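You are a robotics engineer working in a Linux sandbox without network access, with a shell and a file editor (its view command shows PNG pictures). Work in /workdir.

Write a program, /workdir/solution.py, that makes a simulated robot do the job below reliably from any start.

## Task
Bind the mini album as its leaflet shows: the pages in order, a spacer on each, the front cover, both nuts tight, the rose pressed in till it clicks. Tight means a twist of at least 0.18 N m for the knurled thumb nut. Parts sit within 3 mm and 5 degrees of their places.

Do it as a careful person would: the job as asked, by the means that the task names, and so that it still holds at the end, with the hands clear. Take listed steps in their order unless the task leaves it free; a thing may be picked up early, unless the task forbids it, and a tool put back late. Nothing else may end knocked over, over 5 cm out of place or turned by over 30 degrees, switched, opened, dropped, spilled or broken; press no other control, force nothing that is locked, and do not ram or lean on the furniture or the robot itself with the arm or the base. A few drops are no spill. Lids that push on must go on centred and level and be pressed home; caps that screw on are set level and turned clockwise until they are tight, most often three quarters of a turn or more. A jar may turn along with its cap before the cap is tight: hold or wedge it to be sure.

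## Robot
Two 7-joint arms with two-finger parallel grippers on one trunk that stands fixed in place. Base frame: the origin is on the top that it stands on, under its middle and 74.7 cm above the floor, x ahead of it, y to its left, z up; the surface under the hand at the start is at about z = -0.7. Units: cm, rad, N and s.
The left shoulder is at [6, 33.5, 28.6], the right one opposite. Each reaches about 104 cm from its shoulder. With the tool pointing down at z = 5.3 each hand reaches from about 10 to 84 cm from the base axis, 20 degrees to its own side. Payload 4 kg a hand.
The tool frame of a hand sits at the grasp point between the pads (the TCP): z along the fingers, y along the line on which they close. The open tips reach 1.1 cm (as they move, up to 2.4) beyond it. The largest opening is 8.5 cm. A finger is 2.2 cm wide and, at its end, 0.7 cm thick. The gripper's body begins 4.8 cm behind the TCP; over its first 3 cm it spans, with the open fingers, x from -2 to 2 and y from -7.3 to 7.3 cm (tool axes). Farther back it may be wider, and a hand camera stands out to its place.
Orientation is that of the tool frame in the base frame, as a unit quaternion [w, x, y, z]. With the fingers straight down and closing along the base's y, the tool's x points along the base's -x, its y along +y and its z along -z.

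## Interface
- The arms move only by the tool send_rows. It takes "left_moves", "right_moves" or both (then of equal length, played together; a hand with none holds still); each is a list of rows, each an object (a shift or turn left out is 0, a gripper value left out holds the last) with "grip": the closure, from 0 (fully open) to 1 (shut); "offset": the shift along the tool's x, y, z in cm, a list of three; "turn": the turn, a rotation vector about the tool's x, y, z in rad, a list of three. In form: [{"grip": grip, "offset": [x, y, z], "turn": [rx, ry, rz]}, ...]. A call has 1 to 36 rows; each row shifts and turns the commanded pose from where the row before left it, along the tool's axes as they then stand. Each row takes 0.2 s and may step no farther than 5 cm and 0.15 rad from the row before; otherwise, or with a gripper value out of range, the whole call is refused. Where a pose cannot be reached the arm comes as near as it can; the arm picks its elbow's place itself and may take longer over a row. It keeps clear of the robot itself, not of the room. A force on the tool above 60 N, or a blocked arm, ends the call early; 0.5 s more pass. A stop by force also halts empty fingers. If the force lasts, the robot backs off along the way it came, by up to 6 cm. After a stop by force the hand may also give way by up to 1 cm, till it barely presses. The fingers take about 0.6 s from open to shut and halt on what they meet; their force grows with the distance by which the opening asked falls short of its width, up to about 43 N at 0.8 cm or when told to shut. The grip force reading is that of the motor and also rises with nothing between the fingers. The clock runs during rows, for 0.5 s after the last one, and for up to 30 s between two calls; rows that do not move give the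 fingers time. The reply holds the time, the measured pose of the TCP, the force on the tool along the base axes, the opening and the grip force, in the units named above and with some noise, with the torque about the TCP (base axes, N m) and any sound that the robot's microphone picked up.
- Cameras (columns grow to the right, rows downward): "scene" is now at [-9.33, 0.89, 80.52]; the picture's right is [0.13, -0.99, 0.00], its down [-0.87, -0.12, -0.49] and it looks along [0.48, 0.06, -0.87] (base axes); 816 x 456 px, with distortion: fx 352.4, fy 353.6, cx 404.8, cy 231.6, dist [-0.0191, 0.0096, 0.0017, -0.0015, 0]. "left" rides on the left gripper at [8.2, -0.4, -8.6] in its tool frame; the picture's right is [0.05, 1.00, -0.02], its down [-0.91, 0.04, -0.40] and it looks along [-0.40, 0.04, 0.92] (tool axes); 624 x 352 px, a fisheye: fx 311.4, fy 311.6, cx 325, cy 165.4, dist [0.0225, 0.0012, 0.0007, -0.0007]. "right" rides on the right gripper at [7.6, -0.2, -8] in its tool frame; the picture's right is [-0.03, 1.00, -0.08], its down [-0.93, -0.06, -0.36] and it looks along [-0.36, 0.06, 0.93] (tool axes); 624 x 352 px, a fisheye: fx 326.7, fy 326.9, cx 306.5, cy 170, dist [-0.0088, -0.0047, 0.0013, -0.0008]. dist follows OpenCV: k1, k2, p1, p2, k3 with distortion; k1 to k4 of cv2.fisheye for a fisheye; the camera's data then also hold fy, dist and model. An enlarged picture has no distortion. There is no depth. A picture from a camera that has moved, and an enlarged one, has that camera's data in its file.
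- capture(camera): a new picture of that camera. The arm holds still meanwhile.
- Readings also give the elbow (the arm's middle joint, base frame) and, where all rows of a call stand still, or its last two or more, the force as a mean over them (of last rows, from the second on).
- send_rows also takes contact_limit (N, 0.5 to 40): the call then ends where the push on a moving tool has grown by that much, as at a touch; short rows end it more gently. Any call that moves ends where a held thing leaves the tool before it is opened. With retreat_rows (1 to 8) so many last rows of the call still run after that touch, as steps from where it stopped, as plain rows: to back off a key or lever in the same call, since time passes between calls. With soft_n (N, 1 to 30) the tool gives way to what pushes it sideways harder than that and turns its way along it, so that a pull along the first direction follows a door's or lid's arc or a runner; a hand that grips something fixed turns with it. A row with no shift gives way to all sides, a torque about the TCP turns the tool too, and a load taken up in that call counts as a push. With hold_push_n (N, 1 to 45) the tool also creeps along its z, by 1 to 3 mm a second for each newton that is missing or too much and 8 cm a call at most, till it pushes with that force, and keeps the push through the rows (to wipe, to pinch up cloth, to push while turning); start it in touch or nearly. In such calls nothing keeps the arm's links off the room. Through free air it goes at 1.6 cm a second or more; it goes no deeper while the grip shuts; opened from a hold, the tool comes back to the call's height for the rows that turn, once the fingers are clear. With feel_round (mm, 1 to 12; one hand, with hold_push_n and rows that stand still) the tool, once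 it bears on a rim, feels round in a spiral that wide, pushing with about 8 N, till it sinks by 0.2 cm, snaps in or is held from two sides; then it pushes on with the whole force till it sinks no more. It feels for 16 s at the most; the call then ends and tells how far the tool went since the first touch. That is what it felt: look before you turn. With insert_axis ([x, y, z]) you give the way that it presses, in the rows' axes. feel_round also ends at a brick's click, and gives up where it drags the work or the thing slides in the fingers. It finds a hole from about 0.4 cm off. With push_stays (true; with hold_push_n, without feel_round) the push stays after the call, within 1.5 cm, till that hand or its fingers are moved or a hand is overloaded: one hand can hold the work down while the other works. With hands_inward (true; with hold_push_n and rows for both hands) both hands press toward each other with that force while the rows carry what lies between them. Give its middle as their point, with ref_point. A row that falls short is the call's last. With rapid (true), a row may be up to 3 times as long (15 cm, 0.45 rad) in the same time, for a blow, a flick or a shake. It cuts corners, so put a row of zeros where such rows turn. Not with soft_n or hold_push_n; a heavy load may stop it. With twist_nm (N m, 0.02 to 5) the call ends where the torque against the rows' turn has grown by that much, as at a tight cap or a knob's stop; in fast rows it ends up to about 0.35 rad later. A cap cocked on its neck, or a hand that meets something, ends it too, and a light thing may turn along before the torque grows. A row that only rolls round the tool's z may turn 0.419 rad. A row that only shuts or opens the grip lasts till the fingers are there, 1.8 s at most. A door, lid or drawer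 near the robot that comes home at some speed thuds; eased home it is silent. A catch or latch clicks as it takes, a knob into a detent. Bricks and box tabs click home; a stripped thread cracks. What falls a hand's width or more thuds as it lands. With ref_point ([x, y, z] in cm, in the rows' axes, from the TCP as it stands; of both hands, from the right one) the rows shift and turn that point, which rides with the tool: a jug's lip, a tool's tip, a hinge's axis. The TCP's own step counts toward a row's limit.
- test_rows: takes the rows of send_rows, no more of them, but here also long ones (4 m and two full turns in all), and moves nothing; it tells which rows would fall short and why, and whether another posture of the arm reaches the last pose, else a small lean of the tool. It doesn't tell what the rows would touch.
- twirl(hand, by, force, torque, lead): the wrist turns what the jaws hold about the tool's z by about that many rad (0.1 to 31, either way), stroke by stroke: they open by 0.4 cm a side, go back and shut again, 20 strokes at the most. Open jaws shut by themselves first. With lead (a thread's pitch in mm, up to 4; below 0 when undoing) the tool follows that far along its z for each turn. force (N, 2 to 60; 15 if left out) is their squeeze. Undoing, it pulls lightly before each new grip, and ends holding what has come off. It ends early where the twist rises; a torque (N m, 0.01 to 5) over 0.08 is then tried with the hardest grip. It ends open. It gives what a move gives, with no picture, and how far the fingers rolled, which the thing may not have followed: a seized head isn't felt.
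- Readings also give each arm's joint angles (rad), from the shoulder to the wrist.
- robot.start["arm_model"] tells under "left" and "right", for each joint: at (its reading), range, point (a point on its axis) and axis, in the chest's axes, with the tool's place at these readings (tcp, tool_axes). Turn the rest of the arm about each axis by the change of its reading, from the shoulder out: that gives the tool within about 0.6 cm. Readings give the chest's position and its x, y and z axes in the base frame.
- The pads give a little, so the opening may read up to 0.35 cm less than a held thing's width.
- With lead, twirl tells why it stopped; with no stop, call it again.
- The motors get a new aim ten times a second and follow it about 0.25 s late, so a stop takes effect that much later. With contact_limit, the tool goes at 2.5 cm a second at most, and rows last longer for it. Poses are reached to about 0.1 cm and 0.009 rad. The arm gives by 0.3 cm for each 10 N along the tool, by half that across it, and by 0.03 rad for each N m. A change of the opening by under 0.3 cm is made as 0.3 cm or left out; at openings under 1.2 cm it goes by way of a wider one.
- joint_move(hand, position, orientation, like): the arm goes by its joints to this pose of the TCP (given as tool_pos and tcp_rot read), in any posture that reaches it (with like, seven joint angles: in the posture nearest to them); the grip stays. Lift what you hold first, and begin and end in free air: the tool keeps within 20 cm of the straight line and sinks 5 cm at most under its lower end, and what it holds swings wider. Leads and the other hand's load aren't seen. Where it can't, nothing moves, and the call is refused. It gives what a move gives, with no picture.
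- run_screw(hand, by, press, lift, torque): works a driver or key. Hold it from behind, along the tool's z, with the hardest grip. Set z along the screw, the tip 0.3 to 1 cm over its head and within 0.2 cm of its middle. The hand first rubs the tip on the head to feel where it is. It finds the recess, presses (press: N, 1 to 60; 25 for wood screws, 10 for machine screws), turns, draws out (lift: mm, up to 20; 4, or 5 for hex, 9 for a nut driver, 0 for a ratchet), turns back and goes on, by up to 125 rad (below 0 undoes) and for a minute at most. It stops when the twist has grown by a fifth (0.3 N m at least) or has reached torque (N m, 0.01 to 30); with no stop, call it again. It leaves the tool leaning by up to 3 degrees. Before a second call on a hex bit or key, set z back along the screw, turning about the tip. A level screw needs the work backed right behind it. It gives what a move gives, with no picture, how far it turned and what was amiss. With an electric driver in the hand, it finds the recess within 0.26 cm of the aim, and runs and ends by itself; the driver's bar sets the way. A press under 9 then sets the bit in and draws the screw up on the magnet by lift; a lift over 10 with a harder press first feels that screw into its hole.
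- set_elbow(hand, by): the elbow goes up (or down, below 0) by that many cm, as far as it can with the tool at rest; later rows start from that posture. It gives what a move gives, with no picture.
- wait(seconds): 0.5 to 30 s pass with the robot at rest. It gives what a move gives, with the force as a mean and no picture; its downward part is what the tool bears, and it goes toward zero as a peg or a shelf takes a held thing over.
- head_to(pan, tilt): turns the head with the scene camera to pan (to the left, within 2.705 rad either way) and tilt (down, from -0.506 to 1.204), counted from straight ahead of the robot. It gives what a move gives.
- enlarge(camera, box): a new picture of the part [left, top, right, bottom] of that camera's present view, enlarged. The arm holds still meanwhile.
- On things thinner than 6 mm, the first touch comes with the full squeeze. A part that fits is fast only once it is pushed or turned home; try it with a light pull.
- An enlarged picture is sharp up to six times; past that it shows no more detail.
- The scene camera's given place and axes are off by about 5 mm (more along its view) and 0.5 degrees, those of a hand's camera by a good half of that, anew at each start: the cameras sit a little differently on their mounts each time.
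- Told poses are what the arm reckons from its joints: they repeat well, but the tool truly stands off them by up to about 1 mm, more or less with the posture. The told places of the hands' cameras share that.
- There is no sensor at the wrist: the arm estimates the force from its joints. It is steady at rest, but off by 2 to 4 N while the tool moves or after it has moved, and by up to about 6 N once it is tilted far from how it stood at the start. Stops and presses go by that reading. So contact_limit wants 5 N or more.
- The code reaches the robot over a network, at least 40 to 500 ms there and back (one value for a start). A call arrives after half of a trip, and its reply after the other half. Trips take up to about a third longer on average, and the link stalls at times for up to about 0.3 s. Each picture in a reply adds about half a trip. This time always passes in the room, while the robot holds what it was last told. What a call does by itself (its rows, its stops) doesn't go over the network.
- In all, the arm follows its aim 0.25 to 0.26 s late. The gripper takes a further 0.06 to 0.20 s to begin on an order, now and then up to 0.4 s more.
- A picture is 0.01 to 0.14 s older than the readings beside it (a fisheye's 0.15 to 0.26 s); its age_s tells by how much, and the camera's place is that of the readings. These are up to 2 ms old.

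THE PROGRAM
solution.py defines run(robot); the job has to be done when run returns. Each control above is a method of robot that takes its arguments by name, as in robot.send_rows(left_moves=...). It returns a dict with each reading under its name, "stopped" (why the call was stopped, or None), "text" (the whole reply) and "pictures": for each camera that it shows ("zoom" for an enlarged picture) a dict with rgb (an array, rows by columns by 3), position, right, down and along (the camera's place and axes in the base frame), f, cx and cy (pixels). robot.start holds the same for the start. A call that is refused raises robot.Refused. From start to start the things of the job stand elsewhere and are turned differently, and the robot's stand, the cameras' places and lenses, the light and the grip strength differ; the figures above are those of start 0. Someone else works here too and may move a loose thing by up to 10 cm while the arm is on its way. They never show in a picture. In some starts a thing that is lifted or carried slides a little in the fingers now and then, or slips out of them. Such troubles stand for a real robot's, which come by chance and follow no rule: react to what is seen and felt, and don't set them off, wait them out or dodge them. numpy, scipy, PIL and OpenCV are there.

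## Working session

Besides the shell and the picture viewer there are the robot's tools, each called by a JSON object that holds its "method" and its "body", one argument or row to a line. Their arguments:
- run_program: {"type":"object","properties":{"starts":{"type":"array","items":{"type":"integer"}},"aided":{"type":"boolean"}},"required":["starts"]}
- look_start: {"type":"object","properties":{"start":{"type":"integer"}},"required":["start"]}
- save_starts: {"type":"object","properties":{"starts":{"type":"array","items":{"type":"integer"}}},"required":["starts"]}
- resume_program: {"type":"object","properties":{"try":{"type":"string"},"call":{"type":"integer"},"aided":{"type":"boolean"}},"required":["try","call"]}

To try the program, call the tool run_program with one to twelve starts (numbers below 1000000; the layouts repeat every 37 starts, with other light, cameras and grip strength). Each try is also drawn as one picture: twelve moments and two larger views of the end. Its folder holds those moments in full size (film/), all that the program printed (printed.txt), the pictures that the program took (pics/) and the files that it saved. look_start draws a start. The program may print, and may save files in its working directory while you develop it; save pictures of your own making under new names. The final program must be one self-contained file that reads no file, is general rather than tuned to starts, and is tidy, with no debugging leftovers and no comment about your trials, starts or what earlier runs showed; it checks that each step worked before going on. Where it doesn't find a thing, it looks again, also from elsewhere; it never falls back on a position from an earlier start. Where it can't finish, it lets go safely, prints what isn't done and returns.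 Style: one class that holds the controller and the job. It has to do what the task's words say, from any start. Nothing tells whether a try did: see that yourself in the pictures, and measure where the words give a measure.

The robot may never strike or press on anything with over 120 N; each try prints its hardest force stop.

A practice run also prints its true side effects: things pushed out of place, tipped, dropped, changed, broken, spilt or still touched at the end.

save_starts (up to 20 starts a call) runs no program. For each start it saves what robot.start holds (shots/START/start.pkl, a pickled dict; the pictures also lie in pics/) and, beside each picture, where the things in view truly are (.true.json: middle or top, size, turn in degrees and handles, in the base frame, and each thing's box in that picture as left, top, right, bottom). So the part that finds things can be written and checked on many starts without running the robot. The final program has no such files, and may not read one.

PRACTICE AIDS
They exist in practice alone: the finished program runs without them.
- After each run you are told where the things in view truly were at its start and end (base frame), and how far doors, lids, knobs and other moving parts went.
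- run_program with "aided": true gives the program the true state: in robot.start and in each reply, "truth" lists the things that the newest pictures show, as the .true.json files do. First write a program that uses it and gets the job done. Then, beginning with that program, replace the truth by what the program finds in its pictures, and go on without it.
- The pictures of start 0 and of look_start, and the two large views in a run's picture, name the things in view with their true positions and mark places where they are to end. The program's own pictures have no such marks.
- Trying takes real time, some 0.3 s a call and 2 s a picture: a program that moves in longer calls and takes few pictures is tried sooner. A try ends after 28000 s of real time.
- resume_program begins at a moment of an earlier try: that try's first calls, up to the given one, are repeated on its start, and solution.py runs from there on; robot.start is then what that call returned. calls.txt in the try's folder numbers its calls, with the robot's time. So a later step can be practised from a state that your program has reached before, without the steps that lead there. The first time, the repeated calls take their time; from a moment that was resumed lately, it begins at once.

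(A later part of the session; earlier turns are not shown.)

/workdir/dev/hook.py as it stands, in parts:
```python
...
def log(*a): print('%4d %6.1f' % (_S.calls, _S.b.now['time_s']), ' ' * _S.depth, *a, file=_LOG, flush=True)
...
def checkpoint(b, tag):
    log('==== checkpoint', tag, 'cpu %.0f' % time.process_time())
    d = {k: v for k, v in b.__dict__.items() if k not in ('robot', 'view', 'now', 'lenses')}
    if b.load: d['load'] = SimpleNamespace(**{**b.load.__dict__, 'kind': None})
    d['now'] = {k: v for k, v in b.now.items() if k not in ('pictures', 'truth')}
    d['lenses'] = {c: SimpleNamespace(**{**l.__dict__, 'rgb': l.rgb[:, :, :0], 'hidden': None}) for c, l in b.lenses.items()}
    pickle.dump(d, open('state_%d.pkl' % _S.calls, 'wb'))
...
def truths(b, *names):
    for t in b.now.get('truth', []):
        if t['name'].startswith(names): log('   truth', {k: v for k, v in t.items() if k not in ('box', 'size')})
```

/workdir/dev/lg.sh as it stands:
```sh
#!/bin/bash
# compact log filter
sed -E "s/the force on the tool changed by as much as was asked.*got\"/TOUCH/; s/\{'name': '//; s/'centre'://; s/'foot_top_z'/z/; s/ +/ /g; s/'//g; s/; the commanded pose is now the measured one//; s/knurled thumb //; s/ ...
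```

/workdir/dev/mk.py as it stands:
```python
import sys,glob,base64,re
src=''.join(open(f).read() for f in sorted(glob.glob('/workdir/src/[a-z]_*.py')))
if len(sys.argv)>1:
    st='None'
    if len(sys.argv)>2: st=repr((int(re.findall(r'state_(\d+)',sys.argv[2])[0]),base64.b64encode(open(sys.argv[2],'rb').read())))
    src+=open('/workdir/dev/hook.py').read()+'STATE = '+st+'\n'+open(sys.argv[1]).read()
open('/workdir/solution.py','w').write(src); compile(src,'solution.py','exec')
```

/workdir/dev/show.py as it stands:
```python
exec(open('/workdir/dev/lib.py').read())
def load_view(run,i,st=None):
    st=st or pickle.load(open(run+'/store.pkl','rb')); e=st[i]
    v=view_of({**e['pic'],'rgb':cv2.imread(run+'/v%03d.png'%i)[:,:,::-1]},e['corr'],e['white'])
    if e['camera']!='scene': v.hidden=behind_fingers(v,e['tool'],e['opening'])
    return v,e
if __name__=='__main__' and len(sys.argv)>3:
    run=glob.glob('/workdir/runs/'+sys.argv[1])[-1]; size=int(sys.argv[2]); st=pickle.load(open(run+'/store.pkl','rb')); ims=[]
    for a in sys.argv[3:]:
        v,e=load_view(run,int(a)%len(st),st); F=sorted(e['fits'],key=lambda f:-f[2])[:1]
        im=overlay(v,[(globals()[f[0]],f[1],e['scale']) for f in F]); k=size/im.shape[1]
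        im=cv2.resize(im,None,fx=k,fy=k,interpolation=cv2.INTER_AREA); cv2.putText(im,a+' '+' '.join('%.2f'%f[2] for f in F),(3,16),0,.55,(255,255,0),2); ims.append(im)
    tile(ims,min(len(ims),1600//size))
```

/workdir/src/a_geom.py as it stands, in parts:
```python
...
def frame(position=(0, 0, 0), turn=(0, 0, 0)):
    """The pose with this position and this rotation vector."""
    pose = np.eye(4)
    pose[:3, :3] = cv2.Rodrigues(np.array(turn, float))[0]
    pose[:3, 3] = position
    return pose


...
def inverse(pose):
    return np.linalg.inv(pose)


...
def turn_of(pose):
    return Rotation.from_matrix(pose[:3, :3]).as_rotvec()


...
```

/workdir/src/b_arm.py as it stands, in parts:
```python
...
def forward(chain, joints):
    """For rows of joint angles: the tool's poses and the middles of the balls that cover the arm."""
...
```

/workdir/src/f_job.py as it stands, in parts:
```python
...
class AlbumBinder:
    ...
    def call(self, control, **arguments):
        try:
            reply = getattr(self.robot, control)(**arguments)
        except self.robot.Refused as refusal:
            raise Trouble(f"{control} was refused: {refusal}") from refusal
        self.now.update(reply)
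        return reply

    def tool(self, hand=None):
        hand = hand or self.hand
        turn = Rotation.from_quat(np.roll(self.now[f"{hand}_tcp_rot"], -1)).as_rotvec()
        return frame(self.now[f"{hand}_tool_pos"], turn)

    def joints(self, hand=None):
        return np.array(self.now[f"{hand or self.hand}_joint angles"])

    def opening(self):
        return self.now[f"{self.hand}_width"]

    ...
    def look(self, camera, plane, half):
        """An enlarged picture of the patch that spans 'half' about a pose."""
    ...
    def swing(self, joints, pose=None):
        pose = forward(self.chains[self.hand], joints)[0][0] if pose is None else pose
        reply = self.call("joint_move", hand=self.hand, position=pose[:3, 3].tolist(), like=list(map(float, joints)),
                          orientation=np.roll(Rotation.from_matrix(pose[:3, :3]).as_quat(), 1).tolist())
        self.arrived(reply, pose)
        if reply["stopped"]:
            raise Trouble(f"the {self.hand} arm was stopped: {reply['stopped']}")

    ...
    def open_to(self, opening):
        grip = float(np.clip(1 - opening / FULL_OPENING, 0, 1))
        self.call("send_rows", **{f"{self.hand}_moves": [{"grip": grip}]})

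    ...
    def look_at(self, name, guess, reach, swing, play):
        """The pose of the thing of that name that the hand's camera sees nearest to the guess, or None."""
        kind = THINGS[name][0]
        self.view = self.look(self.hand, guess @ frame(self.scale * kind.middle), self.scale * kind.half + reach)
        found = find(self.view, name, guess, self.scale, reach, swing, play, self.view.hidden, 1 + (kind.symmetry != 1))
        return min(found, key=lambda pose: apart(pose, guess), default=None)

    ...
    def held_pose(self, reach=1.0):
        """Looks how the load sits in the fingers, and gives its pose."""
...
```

```bash
cd /workdir && for s in 5 9; do sed -n '/checkpoint 11 /,$p' runs/013_start$s/log.txt | grep -E "twirl|TROUBLE|sunk|heard|tips|left the|lower 1.[03]" | sed -E 's/dz ([-0-9.]+) \[[^]]*\]/dz \1/' | dev/lg.sh 200; done;  for s in 3 5 9 1; do grep -hE "left the|seated False|stopped" runs/013_start$s/log.txt | grep -v "twirl\|as much as\|sank" | dev/lg.sh 160; done; python3 - <<'E'
import pickle
st=pickle.load(open('/workdir/runs/013_start1/store.pkl','rb'))
print(len(st),[(i,e['camera'][0],[round(f[2],2) for f in e['fits']][:3]) for i,e in enumerate(st)][-13:])
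E
python3 dev/show.py 013_start1 400 -10 -9 -8 -7; cp dev/a.png dev/b.png; python3 dev/show.py 013_start3 400 140 143 148 154; python3 - <<'E'
import cv2,numpy as np
cv2.imwrite('/workdir/dev/a.png',np.vstack([cv2.imread('/workdir/dev/b.png'),cv2.imread('/workdir/dev/a.png')]))
E
```

```text
 517 662.8 twirl [fingers rolled: 3.002, strokes: 2] [1.7, 0.2, 1.3]
 517 662.8 twirl 3 dz 0.020 [-0.01, 0.34, -0.07]
 520 696.1 twirl [fingers rolled: 6.283, strokes: 4] [1.5, 0.9, 0.1]
 520 696.1 twirl 6.28 dz 0.020 [0.01, 0.21, 0.03]
 523 766.0 twirl [fingers rolled: 12.217, strokes: 5, stopped: the grip shut on nothing] [1.3, 1.6, 0.4]
 523 766.0 twirl 12.6 dz 0.430 [-0.09, 0.2, 0.06]
 526 769.3 twirl [fingers rolled: 0.0, strokes: 0, stopped: the jaws are shut, and hold nothing] [1.4, 1.6, 0.4]
 526 769.3 twirl 25 dz 0.000 [-0.1, 0.22, 0.06]
 529 772.6 twirl [fingers rolled: 0.0, strokes: 0, stopped: the jaws are shut, and hold nothing] [1.5, 1.5, 0.3]
 529 772.6 twirl 25 dz 0.000 [-0.08, 0.22, 0.06]
 550 803.3 send_rows [stopped in row 9 (left hand): the held thing left the tool] [1.4, 1.0, 0.4]
 581 853.3 twirl [fingers rolled: 3.002, strokes: 2] [3.5, 0.5, 2.5]
 581 853.3 twirl 3 dz -0.060 [0.0, 0.35, -0.16]
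 584 886.9 twirl [fingers rolled: 6.283, strokes: 4] [2.8, 0.8, 2.5]
 584 886.9 twirl 6.28 dz -0.140 [0.03, 0.31, -0.01]
 587 948.9 twirl [fingers rolled: 12.601, strokes: 6] [3.5, 1.9, 3.7]
 587 948.9 twirl 12.6 dz -0.210 [-0.32, 0.57, -0.05]
 590 1012.3 twirl [fingers rolled: 14.137, strokes: 6] [0.6, 2.0, 1.8]
 590 1012.3 twirl 25 dz -0.210 [-0.08, -0.06, -0.2]
 593 1037.4 twirl [fingers rolled: 1.361, strokes: 3, stopped: the twist at the wrist rose to the torque asked for] [2.1, 1.4, 2.0]
 593 1037.4 twirl 25 dz -0.030 [-0.39, 0.43, -0.13]
 624 1073.0 lower 1.00 short 0.25 [2.1, 2.9, 6.8] err [0. 0. 0.]
 624 1073.0 sunk 0.467821518296903
 627 1077.5 send_rows [the left tool went since the first touch: [-0.07, -0.04, -0.14], heard: snap, stopped in row 5 (left hand): it sank and bears again, or is held from two sides] [1.3, 3.3, 6.5]
 627 1077.5 sunk 0.6582318298083969
 634 1085.4 tips [-0.81 -6.97 2.04] [0.018 -3.133 -0.035]
 635 1089.0 tips [-0.72 -7.1 1.88] [0.021 -3.141 -0.026] [-3.0, 6.4, 45.5]
 503 848.0 lower 1.38 short 0.00 [-0.2, -0.6, 7.1] err [0.051 -0.024 0.348]
 506 859.4 twirl [fingers rolled: 3.002, strokes: 2] [1.2, 0.8, 1.0]
 506 859.4 twirl 3 dz -0.330 [-0.16, 0.17, 0.11]
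 509 893.0 twirl [fingers rolled: 6.283, strokes: 3] [0.1, 0.4, 0.7]
 509 893.0 twirl 6.28 dz -0.020 [-0.11, -0.02, -0.1]
 512 952.6 twirl [fingers rolled: 12.601, strokes: 5] [-0.1, 0.0, 0.3]
 512 952.6 twirl 12.6 dz 0.500 [0.0, -0.08, -0.03]
 515 1012.8 twirl [fingers rolled: 7.645, strokes: 4, stopped: the grip shut on nothing] [0.1, 0.8, 1.9]
 515 1012.8 twirl 25 dz 0.500 [-0.09, -0.16, -0.02]
 518 1017.4 twirl [fingers rolled: 0.0, strokes: 0, stopped: the jaws are shut, and hold nothing] [0.0, 0.8, 2.0]
 518 1017.4 twirl 25 dz -0.010 [-0.09, -0.17, -0.03]
 551 1070.2 lower 1.37 short 0.41 [-0.5, 0.4, 0.3] err [0. 0. 0.]
 554 1090.1 twirl [fingers rolled: 3.002, strokes: 3] [0.3, 1.8, -1.1]
 554 1090.1 twirl 3 dz -0.060 [-0.17, 0.04, -0.1]
 557 1123.8 twirl [fingers rolled: 6.283, strokes: 3] [-0.2, 1.2, -1.0]
 557 1123.8 twirl 6.28 dz -0.060 [-0.13, 0.01, -0.16]
 560 1183.9 twirl [fingers rolled: 12.601, strokes: 5] [-0.7, -0.5, -0.4]
 560 1183.9 twirl 12.6 dz -0.090 [-0.06, -0.19, -0.24]
 563 1239.7 twirl [fingers rolled: 9.826, strokes: 5, stopped: the twist at the wrist rose to the torque asked for] [-0.8, 2.1, -0.4]
 563 1239.7 twirl 25 dz -0.120 [-0.42, -0.17, -0.03]
 594 1287.8 lower 1.00 short 0.29 [0.0, 1.0, 1.2] err [0. 0. 0.]
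 594 1287.8 sunk 0.42006531723273355
 597 1299.3 send_rows [the left tool went since the first touch: [-0.08, -0.05, -0.13], heard: snap, stopped in row 5 (left hand): it sank and bears again, or is held from two sides] [-0.2, 1.4, 5.4]
 597 1299.3 sunk 0.5803902565886112
 604 1309.7 tips [-0.66 -6.72 2. ] [-1.193 2.889 0.026]
 605 1313.5 tips [-0.61 -6.8 1.85] [-1.192 2.886 0.016] [-4.4, 3.1, 43.5]
 192 270.7 seated False
 138 188.8 seated False
 550 803.3 send_rows [stopped in row 9 (left hand): the held thing left the tool] [1.4, 1.0, 0.4]
 262 369.5 send_rows [stopped in row 10 (right hand): the held thing left the tool] [-1.0, -0.3, -0.7]
 311 438.8 joint_move [stopped (left hand): the held thing left the tool] [-4.5, -3.2, 0.9]
210 [(197, 's', []), (198, 's', [0.56, 0.35, 0.34]), (199, 's', []), (200, 'r', []), (201, 'l', [0.21]), (202, 'r', []), (203, 'r', []), (204, 'r', [0.47, 0.17]), (205, 'r', []), (206, 'l', [0.47, 0.43]), (207, 'l', [0.48, 0.51, 0.43]), (208, 'l', []), (209, 'l', [])]
```

View /workdir/dev/a.png

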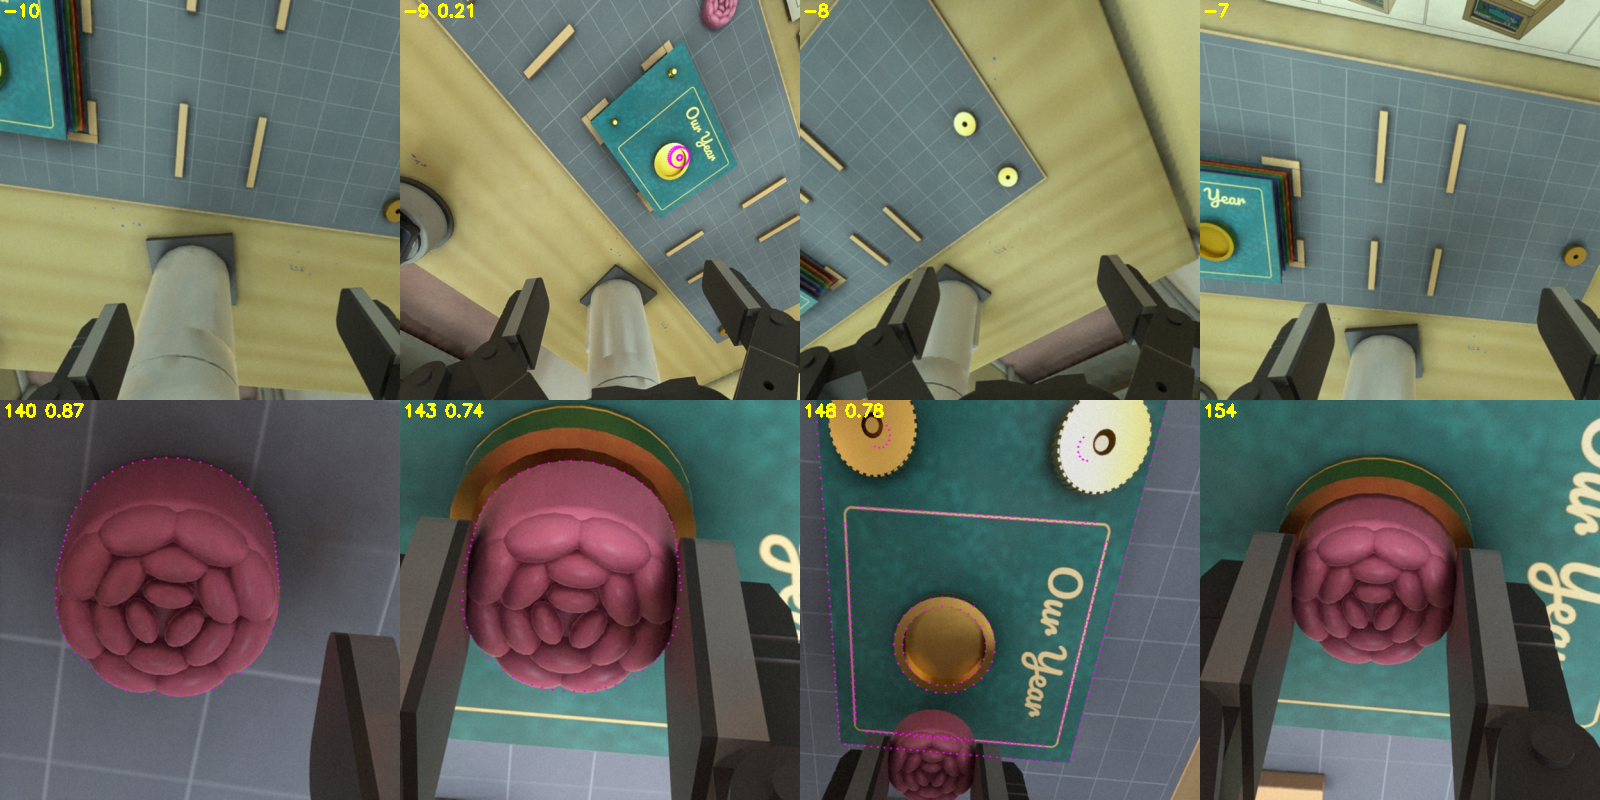

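```bash
cd /workdir && cat > dev/e2.py <<'E'
def experiment(b):
    h=b.hand
    def st(tag): log(tag,'q7 %.2f q3 %.2f'%(b.joints()[6],b.joints()[2]),'w',b.opening(),'F',b.now[h+'_ft_force'],'Tz',b.now[h+'_ft_torque'][2],'dp',np.round((b.tool()-p0)[:3,3],2))
    def roll(a,dz=0,step=0.4,still=0,**k):
        n=int(np.ceil(abs(a)/step)); r=b.call('send_rows',**{h+'_moves':[{'turn':[0,0,a/n],'offset':[0,0,dz/n]}]*n+[{}]*still},**k); st('roll %.2f'%a); return r['stopped']
    p0=b.tool(); b.held_pose(); truths(b,'knurl','album front')
    q=b.joints(); t=forward(b.chains[h],[q,q+0.1*np.eye(7)[6]])[0]; sg=np.sign(turn_of(inverse(t[0])@t[1])[2]); log('sign',sg,b.chains[h].sense,b.chains[h].range[6])
    b.open_to(3.2); st('open'); roll(-2.5-sg*q[6])
    for k in range(9):
        b.open_to(0); st('shut')
        s=roll(5.0,0.08,twist_nm=0.15)
        if s: break
        b.open_to(3.2); st('open')
        roll(-5.0)
    b.open_to(3.2); st('open'); b.look_at('nut',b.tool()@b.load.hold,1,0,(0.3,0.3,0.01,0.001)); truths(b,'knurl','album front')
    roll(-2.0-sg*b.joints()[6]); roll(0.3)
    b.aim=b.tool(); checkpoint(b,'snug')
    b.open_to(0); st('shut')
    T=[]
    for k in range(30):
        r=b.call('send_rows',**{h+'_moves':[{'turn':[0,0,0.05]}]*2+[{}]}); T.append(r[h+'_ft_torque'][2])
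    log(T); b.open_to(3.2); st('open'); b.look_at('nut',b.tool()@b.load.hold,1,0,(0.3,0.3,0.01,0.001)); truths(b,'knurl','album front')
E
python3 dev/mk.py dev/e2.py runs/013_start3/state_480.pkl
```

```text
(no output)
```

{"method": "resume_program", "body": {
  "try": "013_start3",
  "call": 480,
  "aided": true
}}

```text
start 3: the program ran to its end; ended at 725 s after 61 calls; force stops 0; side effects: the hand isn't clear of al spacer0; picture: runs/014_start3/film.png
truly, at the start (base frame, cm): red album page middle [21.6, 27.5, 1.1], turned -81.0 degrees; spine spacer middle [44.5, -34.3, 0.3], turned 97.0 degrees; orange album page middle [36.9, 14.0, 1.1], turned -81.0 degrees; spine spacer middle [44.7, -39.0, 0.3], turned 92.0 degrees; green album page middle [42.7, -21.7, 1.1], turned -81.0 degrees; spine spacer middle [44.9, -44.2, 0.3], turned 98.0 degrees; blue album page middle [34.4, 29.6, 1.1], turned -81.0 degrees; spine spacer middle [31.7, -34.8, 0.3], turned 99.0 degrees; purple album page middle [24.1, 11.9, 1.1], turned -81.0 degrees; spine spacer middle [32.0, -39.7, 0.3], turned 104.0 degrees; album front cover middle [28.7, -24.5, 1.2], turned -71.0 degrees; knurled thumb nut middle [35.5, -47.4, 0.5], turned 44.0 degrees; knurled thumb nut middle [31.0, -45.7, 0.5], turned 77.0 degrees; resin rose middle [41.5, 3.0, 0.8], turned -81.0 degrees; album leaflet middle [54.6, 23.0, 12.9], turned -81.0 degrees; light box leaflet middle [63.3, -22.8, 12.9], turned -81.0 degrees
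truly, at the end (base frame, cm): red album page middle [31.7, -5.2, 0.7], turned -80.0 degrees; spine spacer middle [30.8, -0.1, 3.9], turned 99.0 degrees; orange album page middle [31.7, -5.2, 1.7], turned -81.0 degrees; spine spacer middle [30.8, -0.1, 2.9], turned 99.0 degrees; green album page middle [31.6, -5.3, 2.6], turned -81.0 degrees; spine spacer middle [30.8, -0.1, 4.9], turned 99.0 degrees; blue album page middle [31.7, -5.3, 3.6], turned -81.0 degrees; spine spacer middle [30.8, -0.1, 0.8], turned 99.0 degrees; purple album page middle [31.7, -5.3, 4.6], turned -81.0 degrees; spine spacer middle [30.9, -0.1, 1.9], turned 99.0 degrees; album front cover middle [31.6, -5.3, 5.8], turned -81.0 degrees; knurled thumb nut middle [35.5, -47.4, 0.5], turned 44.0 degrees; knurled thumb nut middle [27.6, -0.6, 6.2], turned 179.0 degrees; resin rose middle [41.5, 3.0, 0.8], turned -81.0 degrees; album back cover middle [31.6, -5.2, 3.3], turned -81.0 degrees; album work board middle [33.4, -4.9, -0.1], turned -81.0 degrees
```

```bash
cd /workdir; grep -v "35.5, -47.4\|shut 2" runs/014_start3/log.txt | dev/lg.sh 260
```

```text
 482 629.9 look_at v0 nut [0.95, 0.19] [-0.05 0.04 0.02] [0.001 0.006 0. ] | album: [-3.28 0.03 6.77] [0.01 0.008 -0.003]
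 482 629.9 truth cover, [31.6, -5.2, 5.8], yaw: -81.0, tilt: 2, z: [5.0, 6.6]}
 482 629.9 truth nut, [27.6, -0.6, 6.6], yaw: 76.0, tilt: 0, z: [6.0, 7.1]}
 482 629.9 sign -1.0 1.0 [-3.054 3.054]
 483 631.5 open q7 -1.64 q3 -0.00 w 3.2 F [-1.5, 0.5, 1.4] Tz 0.17 dp [0. 0. 0.]
 484 635.4 roll -4.13 q7 1.49 q3 -1.31 w 3.2 F [-1.4, 0.3, 1.7] Tz 0.17 dp [-0.01 -0.03 -0.01]
 485 636.4 shut q7 1.49 q3 -1.30 w 2.39 F [-1.2, -0.1, 1.7] Tz 0.19 dp [-0.04 -0.02 -0.04]
 486 640.7 roll 5.00 q7 -1.52 q3 1.26 w 2.39 F [-2.2, -0.5, 3.2] Tz 0.14 dp [-0.01 -0.02 -0.08]
 487 641.7 open q7 -1.52 q3 1.25 w 3.15 F [-1.4, -0.5, 1.9] Tz 0.14 dp [0. -0.03 -0.08]
 488 646.1 roll -5.00 q7 1.55 q3 -1.21 w 3.15 F [-1.8, 0.7, 1.6] Tz 0.21 dp [-0.02 0.01 -0.12]
 489 647.3 shut q7 1.55 q3 -1.21 w 2.39 F [-1.5, 0.9, 1.6] Tz 0.2 dp [-0.04 0.02 -0.15]
 490 651.5 roll 5.00 q7 -1.52 q3 1.26 w 2.39 F [-1.1, 0.0, 1.9] Tz 0.15 dp [-0.05 0.04 -0.24]
 491 653.0 open q7 -1.52 q3 1.25 w 3.15 F [-1.1, -1.0, 0.9] Tz 0.23 dp [-0.03 0.04 -0.25]
 492 657.3 roll -5.00 q7 1.53 q3 -1.23 w 3.15 F [-0.9, -0.2, 1.0] Tz 0.24 dp [-0.02 0.02 -0.29]
 493 658.3 shut q7 1.53 q3 -1.23 w 2.39 F [-1.1, -0.2, 2.0] Tz 0.23 dp [-0.04 0.04 -0.28]
 494 662.6 roll 5.00 q7 -1.56 q3 1.19 w 2.39 F [-1.7, -0.5, 2.5] Tz 0.11 dp [-0.06 0.01 -0.34]
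 495 663.6 open q7 -1.57 q3 1.18 w 3.29 F [-0.9, -0.2, 0.6] Tz 0.12 dp [-0.06 0. -0.46]
 496 668.0 roll -5.00 q7 1.57 q3 -1.16 w 3.29 F [-1.1, 0.0, 1.0] Tz 0.24 dp [-0.05 0.04 -0.4 ]
 497 669.0 shut q7 1.57 q3 -1.16 w 2.39 F [-0.1, -0.8, 2.5] Tz 0.22 dp [-0.04 0.01 -0.38]
 498 673.3 roll 5.00 q7 -1.49 q3 1.28 w 2.39 F [-2.8, 0.7, 3.4] Tz 0.17 dp [-0.07 0.04 -0.45]
 499 674.3 open q7 -1.50 q3 1.28 w 3.29 F [-1.3, -0.4, 1.4] Tz 0.13 dp [-0.02 -0.01 -0.56]
 500 678.5 roll -5.00 q7 1.55 q3 -1.19 w 3.29 F [-1.5, 0.3, 1.5] Tz 0.07 dp [0.04 0.03 -0.49]
 501 679.5 shut q7 1.55 q3 -1.19 w 2.39 F [-2.0, 2.0, 0.7] Tz 0.07 dp [-0.04 -0.03 -0.51]
 502 680.5 send_rows [stopped in row 2 (right hand): the torque grew by the amount asked] [-0.7, 1.0, 1.7]
 502 680.5 roll 5.00 q7 1.38 q3 -0.98 w 2.39 F [-0.7, 1.0, 1.7] Tz 0.12 dp [-0.07 -0.04 -0.52]
 503 681.5 open q7 1.39 q3 -0.98 w 3.24 F [-0.4, 0.0, 0.7] Tz 0.1 dp [-0.05 -0.04 -0.53]
 505 682.6 look_at v1 nut [] None | album: None
 505 682.6 truth cover, [31.5, -5.2, 5.8], yaw: -81.0, tilt: 2, z: [5.0, 6.6]}
 505 682.6 truth nut, [27.5, -0.6, 6.3], yaw: -9.0, tilt: 0, z: [5.7, 6.8]}
 506 683.7 roll -0.61 q7 1.74 q3 -1.37 w 3.24 F [-1.8, -0.7, 1.3] Tz 0.14 dp [-0.02 0.02 -0.53]
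 507 684.6 roll 0.30 q7 1.55 q3 -1.19 w 3.24 F [-0.6, -0.9, 0.2] Tz 0.24 dp [-0.04 0.02 -0.57]
 507 684.6 ==== checkpoint snug cpu 1
 508 685.7 shut q7 1.55 q3 -1.19 w 2.37 F [-0.5, -0.9, 0.6] Tz 0.24 dp [-0.03 0.02 -0.55]
 538 722.3 [0.13, 0.13, 0.2, 0.18, 0.23, 0.14, 0.16, 0.2, 0.22, 0.2, 0.05, 0.17, 0.09, 0.08, 0.11, 0.2, 0.2, 0.2, 0.17, 0.19, 0.13, 0.2, 0.19, 0.21, 0.12, 0.13, 0.02, 0.08, 0.05, 0.15]
 539 724.0 open q7 -0.86 q3 -0.44 w 3.2 F [-1.1, 0.7, 1.4] Tz 0.14 dp [-0.06 0. -0.55]
 541 725.2 look_at v2 nut [0.92, 0.28] [0.01 -0.05 0.26] [-0.006 -0.009 -0. ] | album: [-3.29 -0.03 6.47] [-0.001 0.017 1.138]
 541 725.2 truth cover, [31.6, -5.3, 5.8], yaw: -81.0, tilt: 1, z: [5.1, 6.5]}
 541 725.2 truth nut, [27.6, -0.6, 6.2], yaw: 179.0, tilt: 0, z: [5.7, 6.8]}
```

```bash
cd /workdir && cat > dev/e2.py <<'E'
def experiment(b):
    h=b.hand
    def st(tag): log(tag,'q7 %.2f q3 %.2f'%(b.joints()[6],b.joints()[2]),'w',b.opening(),'F',b.now[h+'_ft_force'],'Tz',b.now[h+'_ft_torque'][2],'dp',np.round((b.tool()-p0)[:3,3],2),b.now[h+'_elbow'])
    def roll(a,dz=0,step=0.4,still=0,**k):
        n=int(np.ceil(abs(a)/step)); r=b.call('send_rows',**{h+'_moves':[{'turn':[0,0,a/n],'offset':[0,0,dz/n]}]*n+[{}]*still},**k); return r['stopped']
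    def see(): b.look(h,b.tool()@b.load.hold,6); log([(t['yaw'],t['foot_top_z'],t['tilt']) for t in b.now['truth'] if t['name'].startswith(('knurl','album front')) and t['centre'][2]>3])
    p0=b.tool(); b.held_pose()
    b.open_to(3.2); q=b.joints(); q[6]=0; b.swing(q,frame(b.aim[:3,3])@frame(turn=turn_of(forward(b.chains[h],q)[0][0]))); st('mid'); roll(-1.5); st('back')
    for k in range(10):
        b.open_to(0); roll(3.0,0.035)
        if k==9: st('fore')
        b.open_to(3.2); roll(-3.0)
    st('back'); see()
    for j in range(8):
        t0=b.now[h+'_ft_torque'][2]; b.open_to(0); T=[]
        for k in range(10):
            r=b.call('send_rows',**{h+'_moves':[{'turn':[0,0,0.05]}]*3+[{}]}); T.append(r[h+'_ft_torque'][2])
        b.open_to(3.2); log(t0,T,b.now[h+'_ft_torque'][2]); see(); roll(-1.5)
E
python3 dev/mk.py dev/e2.py runs/013_start3/state_480.pkl
```

```text
(no output)
```

{"method": "resume_program", "body": {
  "try": "013_start3",
  "call": 480,
  "aided": true
}}

```text
start 3: the program ran to its end; ended at 875 s after 167 calls; force stops 0; side effects: the hand isn't clear of al front; picture: runs/015_start3/film.png
truly, at the start (base frame, cm): red album page middle [21.6, 27.5, 1.1], turned -81.0 degrees; spine spacer middle [44.5, -34.3, 0.3], turned 97.0 degrees; orange album page middle [36.9, 14.0, 1.1], turned -81.0 degrees; spine spacer middle [44.7, -39.0, 0.3], turned 92.0 degrees; green album page middle [42.7, -21.7, 1.1], turned -81.0 degrees; spine spacer middle [44.9, -44.2, 0.3], turned 98.0 degrees; blue album page middle [34.4, 29.6, 1.1], turned -81.0 degrees; spine spacer middle [31.7, -34.8, 0.3], turned 99.0 degrees; purple album page middle [24.1, 11.9, 1.1], turned -81.0 degrees; spine spacer middle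 [32.0, -39.7, 0.3], turned 104.0 degrees; album front cover middle [28.7, -24.5, 1.2], turned -71.0 degrees; knurled thumb nut middle [35.5, -47.4, 0.5], turned 44.0 degrees; knurled thumb nut middle [31.0, -45.7, 0.5], turned 77.0 degrees; resin rose middle [41.5, 3.0, 0.8], turned -81.0 degrees; album leaflet middle [54.6, 23.0, 12.9], turned -81.0 degrees; light box leaflet middle [63.3, -22.8, 12.9], turned -81.0 degrees
truly, at the end (base frame, cm): red album page middle [31.7, -5.2, 0.7], turned -81.0 degrees; spine spacer middle [30.8, -0.1, 3.8], turned 99.0 degrees; orange album page middle [31.6, -5.2, 1.7], turned -81.0 degrees; spine spacer middle [30.8, 0.0, 2.8], turned 99.0 degrees; green album page middle [31.6, -5.2, 2.7], turned -81.0 degrees; spine spacer middle [30.8, -0.1, 4.8], turned 99.0 degrees; blue album page middle [31.7, -5.2, 3.6], turned -81.0 degrees; spine spacer middle [30.8, -0.1, 0.8], turned 99.0 degrees; purple album page middle [31.7, -5.2, 4.6], turned -81.0 degrees; spine spacer middle [30.9, -0.1, 1.8], turned 99.0 degrees; album front cover middle [31.6, -5.2, 5.8], turned -81.0 degrees; knurled thumb nut middle [35.4, -47.4, 0.5], turned 44.0 degrees; knurled thumb nut middle [27.6, -0.6, 6.0], turned -132.0 degrees; resin rose middle [41.5, 3.0, 0.8], turned -81.0 degrees; album back cover middle [31.6, -5.2, 3.3], turned -81.0 degrees; album work board middle [33.4, -4.9, -0.1], turned -81.0 degrees
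```

```bash
cd /workdir; grep -v "35.5, -47.4\|shut 2" runs/015_start3/log.txt | dev/lg.sh 260
```

```text
 482 629.9 look_at v0 nut [0.93, 0.15] [-0.06 0.06 0.02] [0.001 0.006 0. ] | album: [-3.3 0.05 6.79] [0.01 0.007 -0.003]
 484 636.9 mid q7 -0.04 q3 -0.04 w 3.2 F [-0.5, -0.1, 1.6] Tz 0.07 dp [-0.12 0.01 0.01] [18.32, -16.31, 65.22]
 485 638.6 back q7 0.61 q3 -1.10 w 3.2 F [-1.2, 1.0, 1.3] Tz 0.24 dp [-0.03 0.03 0.04] [35.7, -24.99, 57.3]
 523 715.0 fore q7 -0.62 q3 1.10 w 2.32 F [-1.0, 0.9, 1.3] Tz 0.18 dp [-0.08 0.01 -0.03] [2.9, -4.0, 58.99]
 525 718.7 back q7 0.62 q3 -1.10 w 3.2 F [-1.3, 0.2, 2.1] Tz 0.05 dp [-0.05 0.02 0.04] [35.69, -25.11, 57.3]
 527 719.8 [(-81.0, [5.1, 6.5], 1), (157.0, [5.6, 6.7], 0)]
 539 736.0 0.06 [0.14, 0.23, 0.22, 0.23, 0.2, 0.23, 0.23, 0.17, 0.18, 0.25] 0.22
 541 737.1 [(-81.0, [5.2, 6.5], 1), (71.0, [5.5, 6.7], 0)]
 554 755.0 0.09 [0.17, 0.18, 0.1, 0.18, 0.25, 0.22, 0.23, 0.15, 0.27, 0.17] 0.13
 556 756.1 [(-81.0, [5.1, 6.5], 1), (-14.0, [5.5, 6.6], 0)]
 569 774.1 0.27 [0.24, 0.14, 0.16, 0.17, 0.32, 0.21, 0.22, 0.22, 0.2, 0.19] 0.13
 571 775.1 [(-81.0, [5.1, 6.5], 1), (-99.0, [5.5, 6.6], 0)]
 578 785.6 send_rows [stopped in row 4 (right hand): the held thing left the tool] [-0.7, 0.0, 2.7]
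 584 793.7 0.09 [0.18, 0.33, 0.15, 0.62, 0.23, 0.25, 0.18, 0.14, 0.12, 0.14] 0.18
 586 794.8 [(-81.0, [5.1, 6.5], 1), (-133.0, [5.5, 6.6], 0)]
 588 798.3 shut 0.0 40.5 [-0.6, 0.3, 2.5]
 599 813.3 0.18 [0.08, 0.1, 0.11, 0.09, 0.11, 0.18, 0.32, 0.27, 0.22, 0.19] 0.14
 601 814.4 [(-81.0, [5.1, 6.5], 1), (-132.0, [5.5, 6.6], 0)]
 603 817.9 shut 0.0 41.1 [-1.4, 0.5, 3.1]
 604 818.8 send_rows [stopped in row 3 (right hand): the held thing left the tool] [-1.5, -0.1, 1.8]
 614 832.2 0.21 [0.19, 0.16, 0.09, 0.09, 0.21, 0.08, 0.18, 0.17, 0.29, 0.19] 0.21
 616 833.3 [(-81.0, [5.1, 6.5], 1), (-131.0, [5.5, 6.6], 0)]
 618 836.6 shut 0.0 40.4 [-1.1, 0.1, 1.8]
 629 851.8 0.21 [0.13, 0.2, 0.12, 0.21, 0.19, 0.11, 0.12, -0.05, 0.17, 0.19] 0.2
 631 852.9 [(-81.0, [5.1, 6.5], 1), (-131.0, [5.5, 6.6], 0)]
 633 856.3 shut 0.0 40.6 [-1.5, 0.1, 1.8]
 644 871.3 0.2 [0.09, 0.14, 0.16, 0.17, 0.06, 0.19, 0.31, 0.27, 0.15, 0.26] 0.25
 646 872.4 [(-81.0, [5.1, 6.5], 1), (-132.0, [5.5, 6.6], 0)]
```

```bash
cd /workdir; for s in 3 5; do grep -B3 "seated False" runs/013_start$s/log.txt | dev/lg.sh 200; done; echo; grep -hA9 "held thing left" runs/013_start1/log.txt runs/013_start5/log.txt | grep -E "left the|look_at|plan" | dev/lg.sh 190; cat runs/013_start*/log.txt | grep look_at | sed -E 's/.*look_at v[0-9]+ ([a-z ]+) \[([0-9.]*).*/\1:\2/' | sed -E 's/^[a-z]+ page/page/' | sort | awk -F: '{n[$1]++; if(n[$1]<=6) a[$1]=a[$1]" "$2} END{for(k in a) print k,n[k],a[k]}'; grep -h POSTS runs/013_start*/log.txt | awk '{print $6}' | sort | head -5 | xargs
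```

```text
 186 262.6 look_at v48 spacer [0.92, 0.36, 0.34] [-0.01 -0.03 -0.03] [-0.008 -0.002 -0. ] | album: [-0.04 -0.06 6.51] [-0.004 -0.003 0. ]
 187 265.9 lower 4.54 short 0.00 [-1.1, 1.1, 3.5] err [0.014 -0.042 0.09 ]
 192 270.7 look_at v49 spacer [0.65] None | album: None
 192 270.7 seated False
 133 184.1 send_rows ["stopped in row 3 (left hand): TOUCH] [1.9, 0.5, 2.1]
 133 184.1 lower 5.86 short 5.55 [1.9, 0.5, 2.1] err [0. 0. 0.]
 138 188.8 look_at v37 spacer [0.35, 0.32] None | album: None
 138 188.8 seated False

 262 369.5 send_rows [stopped in row 10 (right hand): the held thing left the tool] [-1.0, -0.3, -0.7]
 265 374.0 plan 1 right cost 5.6 side 3.14 lean 0.00 turn 3.14 [-0.821 0.427 -0.003 2.029 0. 0.683 -2.488] [31.65 -60.23 1.03] [-0.001 -0.002 -0.166]
 269 381.3 look_at v68 spacer [0.99, 0.54] [-0.3 0.13 -0.22] [0.003 0.011 0.004] | album: [9.84 -44.63 0.61] [0.002 0.009 0.046]
 273 385.4 look_at v69 spacer [1.0, 0.57] [0.03 0.01 -0.05] [-0.002 -0.005 -0. ] | album: [9.88 -44.61 0.56] [0. 0.003 0.046]
 280 398.8 look_at v70 spacer [0.96, 0.44] [-0.04 0.02 -0.06] [-0. 0.001 -0.005] | album: [-3.03 -2.99 9.53] [0.007 0.001 3.136]
 286 403.9 look_at v72 spacer [0.98, 0.45] [0.02 -0.02 0.03] [-0.002 0.001 0. ] | album: [-0. -0.02 7.7 ] [0.006 0.007 -3.138]
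 311 438.8 joint_move [stopped (left hand): the held thing left the tool] [-4.5, -3.2, 0.9]
 314 442.8 plan 1 left cost 2.1 side 1.57 lean 0.00 turn 0.00 [0.599 0.595 0.017 1.703 0.018 0.844 -1.938] [47.07 12.87 1. ] [0.02 -0.01 -0.23]
 318 450.5 look_at v79 blue page [1.0, 0.69, 0.32] [-0.51 0.3 0.02] [-0.021 0.008 0.002] | album: [9.69 30.34 0.67] [0.001 0.001 -0.018]
 322 454.5 look_at v80 blue page [0.98] [0.01 0.01 -0.01] [-0.001 0.001 0. ] | album: [9.7 30.35 0.66] [-0.001 0.001 -0.018]
 329 465.1 look_at v81 blue page [0.99] [-0.11 0.01 0. ] [0.001 -0.001 -0.004] | album: [-0.11 -3.06 8.69] [-0.002 -0.001 -0.004]
 335 469.9 look_at v83 blue page [1.0] [0. 0.02 0.03] [-0.001 0.001 -0.002] | album: [0.04 -0.01 7.12] [-0.001 -0.002 -0.006]
 550 803.3 send_rows [stopped in row 9 (left hand): the held thing left the tool] [1.4, 1.0, 0.4]
 555 811.0 plan 1 left cost 11.2 side 0.00 lean 0.00 turn 0.00 [1.316 0.972 -0.172 0.901 0.152 1.275 -1.391] [18.14 -30.57 2.45] [-0.003 -0.005 -0.067]
 560 820.4 look_at v142 nut [0.83] [0.32 0.05 -0.39] [0.002 0.001 -0.001] | album: [-8.02 -44.1 0.96] [-0.002 -0.004 -0.002]
 564 824.4 look_at v143 nut [0.91] [0.02 0. -0.04] [0.001 0.003 -0. ] | album: [-8. -44.1 0.91] [-0. -0.001 -0.002]
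 571 836.1 look_at v144 nut [0.92, 0.18] [0.01 -0.01 -0.02] [0. -0.001 0. ] | album: [0.41 -0.02 9.8 ] [0.002 -0.001 -0.004]
 577 840.8 look_at v146 nut [0.95] [-0.02 -0.01 -0.01] [-0.001 0.001 -0. ] | album: [3.4 0.04 8.24] [0.001 0.001 -0.004]
rose 22  0.74 0.75 0.75 0.75 0.77 0.78
spacer 134   0.33 0.35 0.65 0.81 0.81
nut 65       
page 149  0.86 0.9 0.94 0.95 0.96 0.96
front cover 36  0.78 0.79 0.79 0.79 0.8 0.81
0.62 0.75 0.78 0.78 0.84
```

```bash
cd /workdir && sed -n '/fetching a part/,$p' src/f_job.py
```

```text
    # ------------------------------------------------------------ fetching a part

    def lying(self, kind, x, y):
        """The pose of a part that lies at that place of the bench."""
        height = kind.thickness - BACK.thickness + (0.7 if kind.symmetry == 1 else 0)
        return self.bench @ frame((x, y, self.scale * height)) @ frame(-self.scale * kind.middle)

    def search(self, name):
        """Yields lists of places at which such things seem to lie: as the head sees them, then the hands."""
        kind = THINGS[name][0]
        most = 1 if kind.symmetry == 1 else 5
        for y in (30, -30, 0) if kind is PAGE else (0, 30, -30) if kind is ROSE else (-30, 0, 30):
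            self.park()
            view = self.look("scene", self.bench @ frame((0, y, 0)), (20, 24))
            yield find(view, name, self.lying(kind, 0, y), self.scale, (19, 22), np.pi, (1, 1, 0.01, 0.1), most=most)
        shoulders = np.array([chain.points[1] for chain in self.chains.values()])
        spots = [self.lying(kind, x, y) for x in (-8, 6) for y in (-40, -20, 0, 20, 40)]
        for spot in sorted(spots, key=lambda spot: length(shoulders[int(kind is not PAGE)] - spot[:3, 3])):
            middle = apply(spot, self.scale * kind.middle)
            try:
                self.go_over([hand_pose(middle + (0, 0, 20), side) for side in np.arange(8) * np.pi / 4])
            except Trouble:
                continue
            self.open_to(FULL_OPENING)
            view = self.look(self.hand, frame(middle), 17)
            yield find(view, name, spot, self.scale, 15, np.pi, (1, 1, 0.05, 0.1), most=most)

    def plan_grasp(self, kind, poses, seat):
        """The easiest way to take one of the things at these poses and set it on its seat."""
        sides = {1: [(np.pi / 2, 0), (0, 8), (np.pi, 8)], 2: [(0, 0), (np.pi, 0)],
                 0: [(side, 0) for side in np.arange(8) * np.pi / 4]}[kind.symmetry]
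        turns = {1: [0], 2: [0, np.pi], 0: np.arange(4) * np.pi / 2 if kind is NUT else [0]}[kind.symmetry]
        best = SimpleNamespace(cost=np.inf)
        for lean in (0, 0.15, -0.15, 0.3, -0.3, 0.45, -0.45, 0.6, -0.6):
            lean_cost = 60 * abs(lean)
            if best.cost < lean_cost:
                break
            for hand, (side, side_cost) in product(HANDS, sides):
                corner = (np.clip(1.6 * lean, -0.7, 0.7), 0, FINGER_HALF_WIDTH * abs(np.sin(lean)))
                grasp = hand_pose(self.scale * kind.grip + apply(yawed(side), corner), side, lean)
                goals = [self.seat_pose(seat, hand) @ yawed(turn) for turn in turns]
                joints, strain = self.postures(hand, [pose @ grasp for pose in (*poses, *goals)])
                picks, places = np.split(joints.reshape(-1, 7), [2 * len(poses)])
                pick_strain, place_strain = np.split(strain.ravel(), [2 * len(poses)])
                cost = (lean_cost + side_cost + (pick_strain + np.abs(picks - self.joints(hand)).max(1))[:, None]
                        + place_strain + 2 * np.abs(picks[:, None] - places).max(2))
                i, j = np.unravel_index(cost.argmin(), cost.shape)
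                if cost[i, j] < best.cost:
                    best = SimpleNamespace(cost=cost[i, j], hand=hand, grasp=grasp, pose=poses[i // 2], joints=picks[i],
                                           turn=turns[j // 2], lean=lean, side=side)
        if not np.isfinite(best.cost):
            raise Trouble("it lies out of reach")
        return best

    def look_at(self, name, guess, reach, swing, play):
        """The pose of the thing of that name that the hand's camera sees nearest to the guess, or None."""
        kind = THINGS[name][0]
        self.view = self.look(self.hand, guess @ frame(self.scale * kind.middle), self.scale * kind.half + reach)
        found = find(self.view, name, guess, self.scale, reach, swing, play, self.view.hidden, 1 + (kind.symmetry != 1))
        return min(found, key=lambda pose: apart(pose, guess), default=None)

    def approach(self, name, seat):
        """Brings a hand over a loose thing of that name; gives the plan of the grasp."""
        kind = THINGS[name][0]
        for poses in self.search(name):
            for _ in range(3):
                if not poses:
                    break
                plan = self.plan_grasp(kind, poses, seat)
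                self.travel(plan.hand, plan.joints, self.cleared(plan.pose @ plan.grasp))
                self.open_to(FULL_OPENING)
                seen = self.look_at(name, plan.pose, 3, 0.2, (1, 1, 0.05 if kind.symmetry else 0.005, 0.1))
                if seen is None:
                    raise Trouble(f"the {name} isn't where it was seen")
                if apart(seen, plan.pose) < 2:
                    plan.pose = seen
                    return plan
                poses = [seen]
        raise Trouble(f"no {name} is to be seen")

    def pick_up(self, name, plan):
        kind = THINGS[name][0]
        width = self.scale * kind.width
        self.open_to(width + (1.4 if kind.symmetry == 1 else 0.8))
        self.slide(raised(plan.pose @ plan.grasp, 2))
        pose = self.look_at(name, plan.pose, 1, 0.1, (0.5, 0.1, 0.05, 0.1) if kind.symmetry else (0.5, 0.1, 0.005, 0.001))
        if pose is None:
            raise Trouble(f"the {name} is no longer where it was")
        if tilt_of(pose) < 0.03:
            pose = levelled(pose, self.scale * kind.grip)
        self.slide(raised(pose @ plan.grasp, 1.2))
        short = self.lower(1.2, 6)
        if short > 0.25:
            raise Trouble(f"the fingers met something above the {name}")
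        if short > 0:
            self.slide(raised(self.aim, 0.1))
        self.open_to(0)
        if abs(self.opening() - width) > (1.2 if kind is PAGE else 0.5):
            self.open_to(max(width, self.opening() + 1))
            raise Trouble(f"the fingers didn't get the {name}")
        self.load = SimpleNamespace(name=name, kind=kind, width=self.opening(), hold=inverse(self.tool()) @ pose,
                                    home=pose, turn=plan.turn)
        self.slide(self.cleared(self.aim), 1.0)

    # ------------------------------------------------------------ putting a part in

    def held_pose(self, reach=1.0):
        """Looks how the load sits in the fingers, and gives its pose."""
        load = self.load
        play = (0.3, 0.15, 0.08, 0.1) if load.kind.symmetry else (0.3, 0.02, 0.01, 0.001)
        pose = self.look_at(load.name, self.tool() @ load.hold, reach, 0.4, play)
        if pose is None:
            raise Trouble(f"the {load.name} doesn't sit in the fingers as it should")
        load.hold = inverse(self.tool()) @ pose
        return pose

    def line_up(self, goal, within):
        """Moves the load till it is seen at the goal."""
        marks = self.scale * HOLES * bool(self.load.kind.symmetry)
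        self.slide(goal @ inverse(self.load.hold), 1.0)
        for _ in range(5):
            pose = self.held_pose()
            if length((apply(pose, marks) - apply(goal, marks))[:, :2]).max() < within and tilt_of(pose) < 0.02:
                break
            self.slide(goal @ inverse(pose) @ self.aim)

    def carry_beside(self, goal):
        """Brings the load above and a little beyond its goal, so that the camera sees both."""
        over = raised(goal, 1.5) @ inverse(self.load.hold)
        camera = over[:3, 0] * (1, 1, 0) / length(over[:2, 0])
        aside = -3 * camera - bool(self.load.kind.symmetry) * 3 * abs(camera @ self.bench[:3, 0]) * self.bench[:3, 1]
        self.go_over([frame(aside) @ over], [self.hand])
        self.held_pose()

    def thread(self, seat):
        """Brings the load over the posts and lowers it till they are through its holes."""
        kind, album = self.load.kind, self.albums[self.hand]
        on_tips = frame(self.scale * np.array((*seat[:2], POST_HEIGHT + kind.thickness)), (0, 0, self.load.turn))
        self.carry_beside(album @ on_tips)
        view = self.look(self.hand, self.seat_pose((*seat[:2], POST_HEIGHT - 0.5)), (4.3, 1.2) if kind.symmetry else 3)
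        posts, share = fit(view, POSTS, album, self.scale, (0.1, 0.02, 0.001, 0.005), (0.15, 0.1, 0.05), view.hidden)
        goal = (posts if share > 0.5 else album) @ on_tips
        self.slide(raised(goal, 1.2) @ inverse(self.load.hold), 1.0)
        for _ in range(4):
            self.line_up(raised(goal, 0.35), 0.05)
            if kind is NUT:
                return
            self.lower(0.35 + 0.7)
            pose = self.held_pose()
            if apply(pose, self.scale * HOLES)[:, 2].max() < goal[2, 3] - 0.4:
                return
            self.slide(raised(self.aim, 1.5))
        raise Trouble(f"the {self.load.name} doesn't go onto the posts")

    def release(self):
        width, self.load = self.load.width, None
        self.open_to(width + 1.0)
        self.slide(self.cleared(raised(self.aim, 4)))

    def lay_in(self, name, seat):
        self.pick_up(name, self.approach(name, seat))
        self.thread(seat)
        depth = (self.tool() @ self.load.hold - self.seat_pose(seat))[2, 3]
        self.lower(depth + 0.03, 10)
        self.release()

    def is_seated(self, name, seat):
        goal = self.seat_pose(seat)
        self.open_to(FULL_OPENING)
        pose = self.look_at(name, goal, 1, 0.1, (0.5, 0.5, 0.1, 0.1))
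        return pose is not None and apart(pose, goal) < 0.35 and length(turn_of(inverse(goal) @ pose)) < 0.08

    # ------------------------------------------------------------ going on after trouble

    def put_down(self, pose):
        tool = pose @ inverse(self.load.hold)
        self.go_over([tool], [self.hand])
        self.lower((self.aim - tool)[2, 3] + 0.05, 6)
        self.release()

    def back_off(self):
        """Lifts the hand clear, and puts back what it still holds."""
        if self.hand:
            self.slide(self.cleared(self.aim), 1.0)
        if self.load:
            self.put_down(self.load.home)

    def persist(self, step, *arguments):
        """Tries a step till it has worked."""
        for _ in range(6):
            try:
                self.back_off()
                return step(*arguments)
            except Trouble as trouble:
                print(f"Trying again: {trouble}")
                reason = str(trouble)
        raise Trouble(reason)
```

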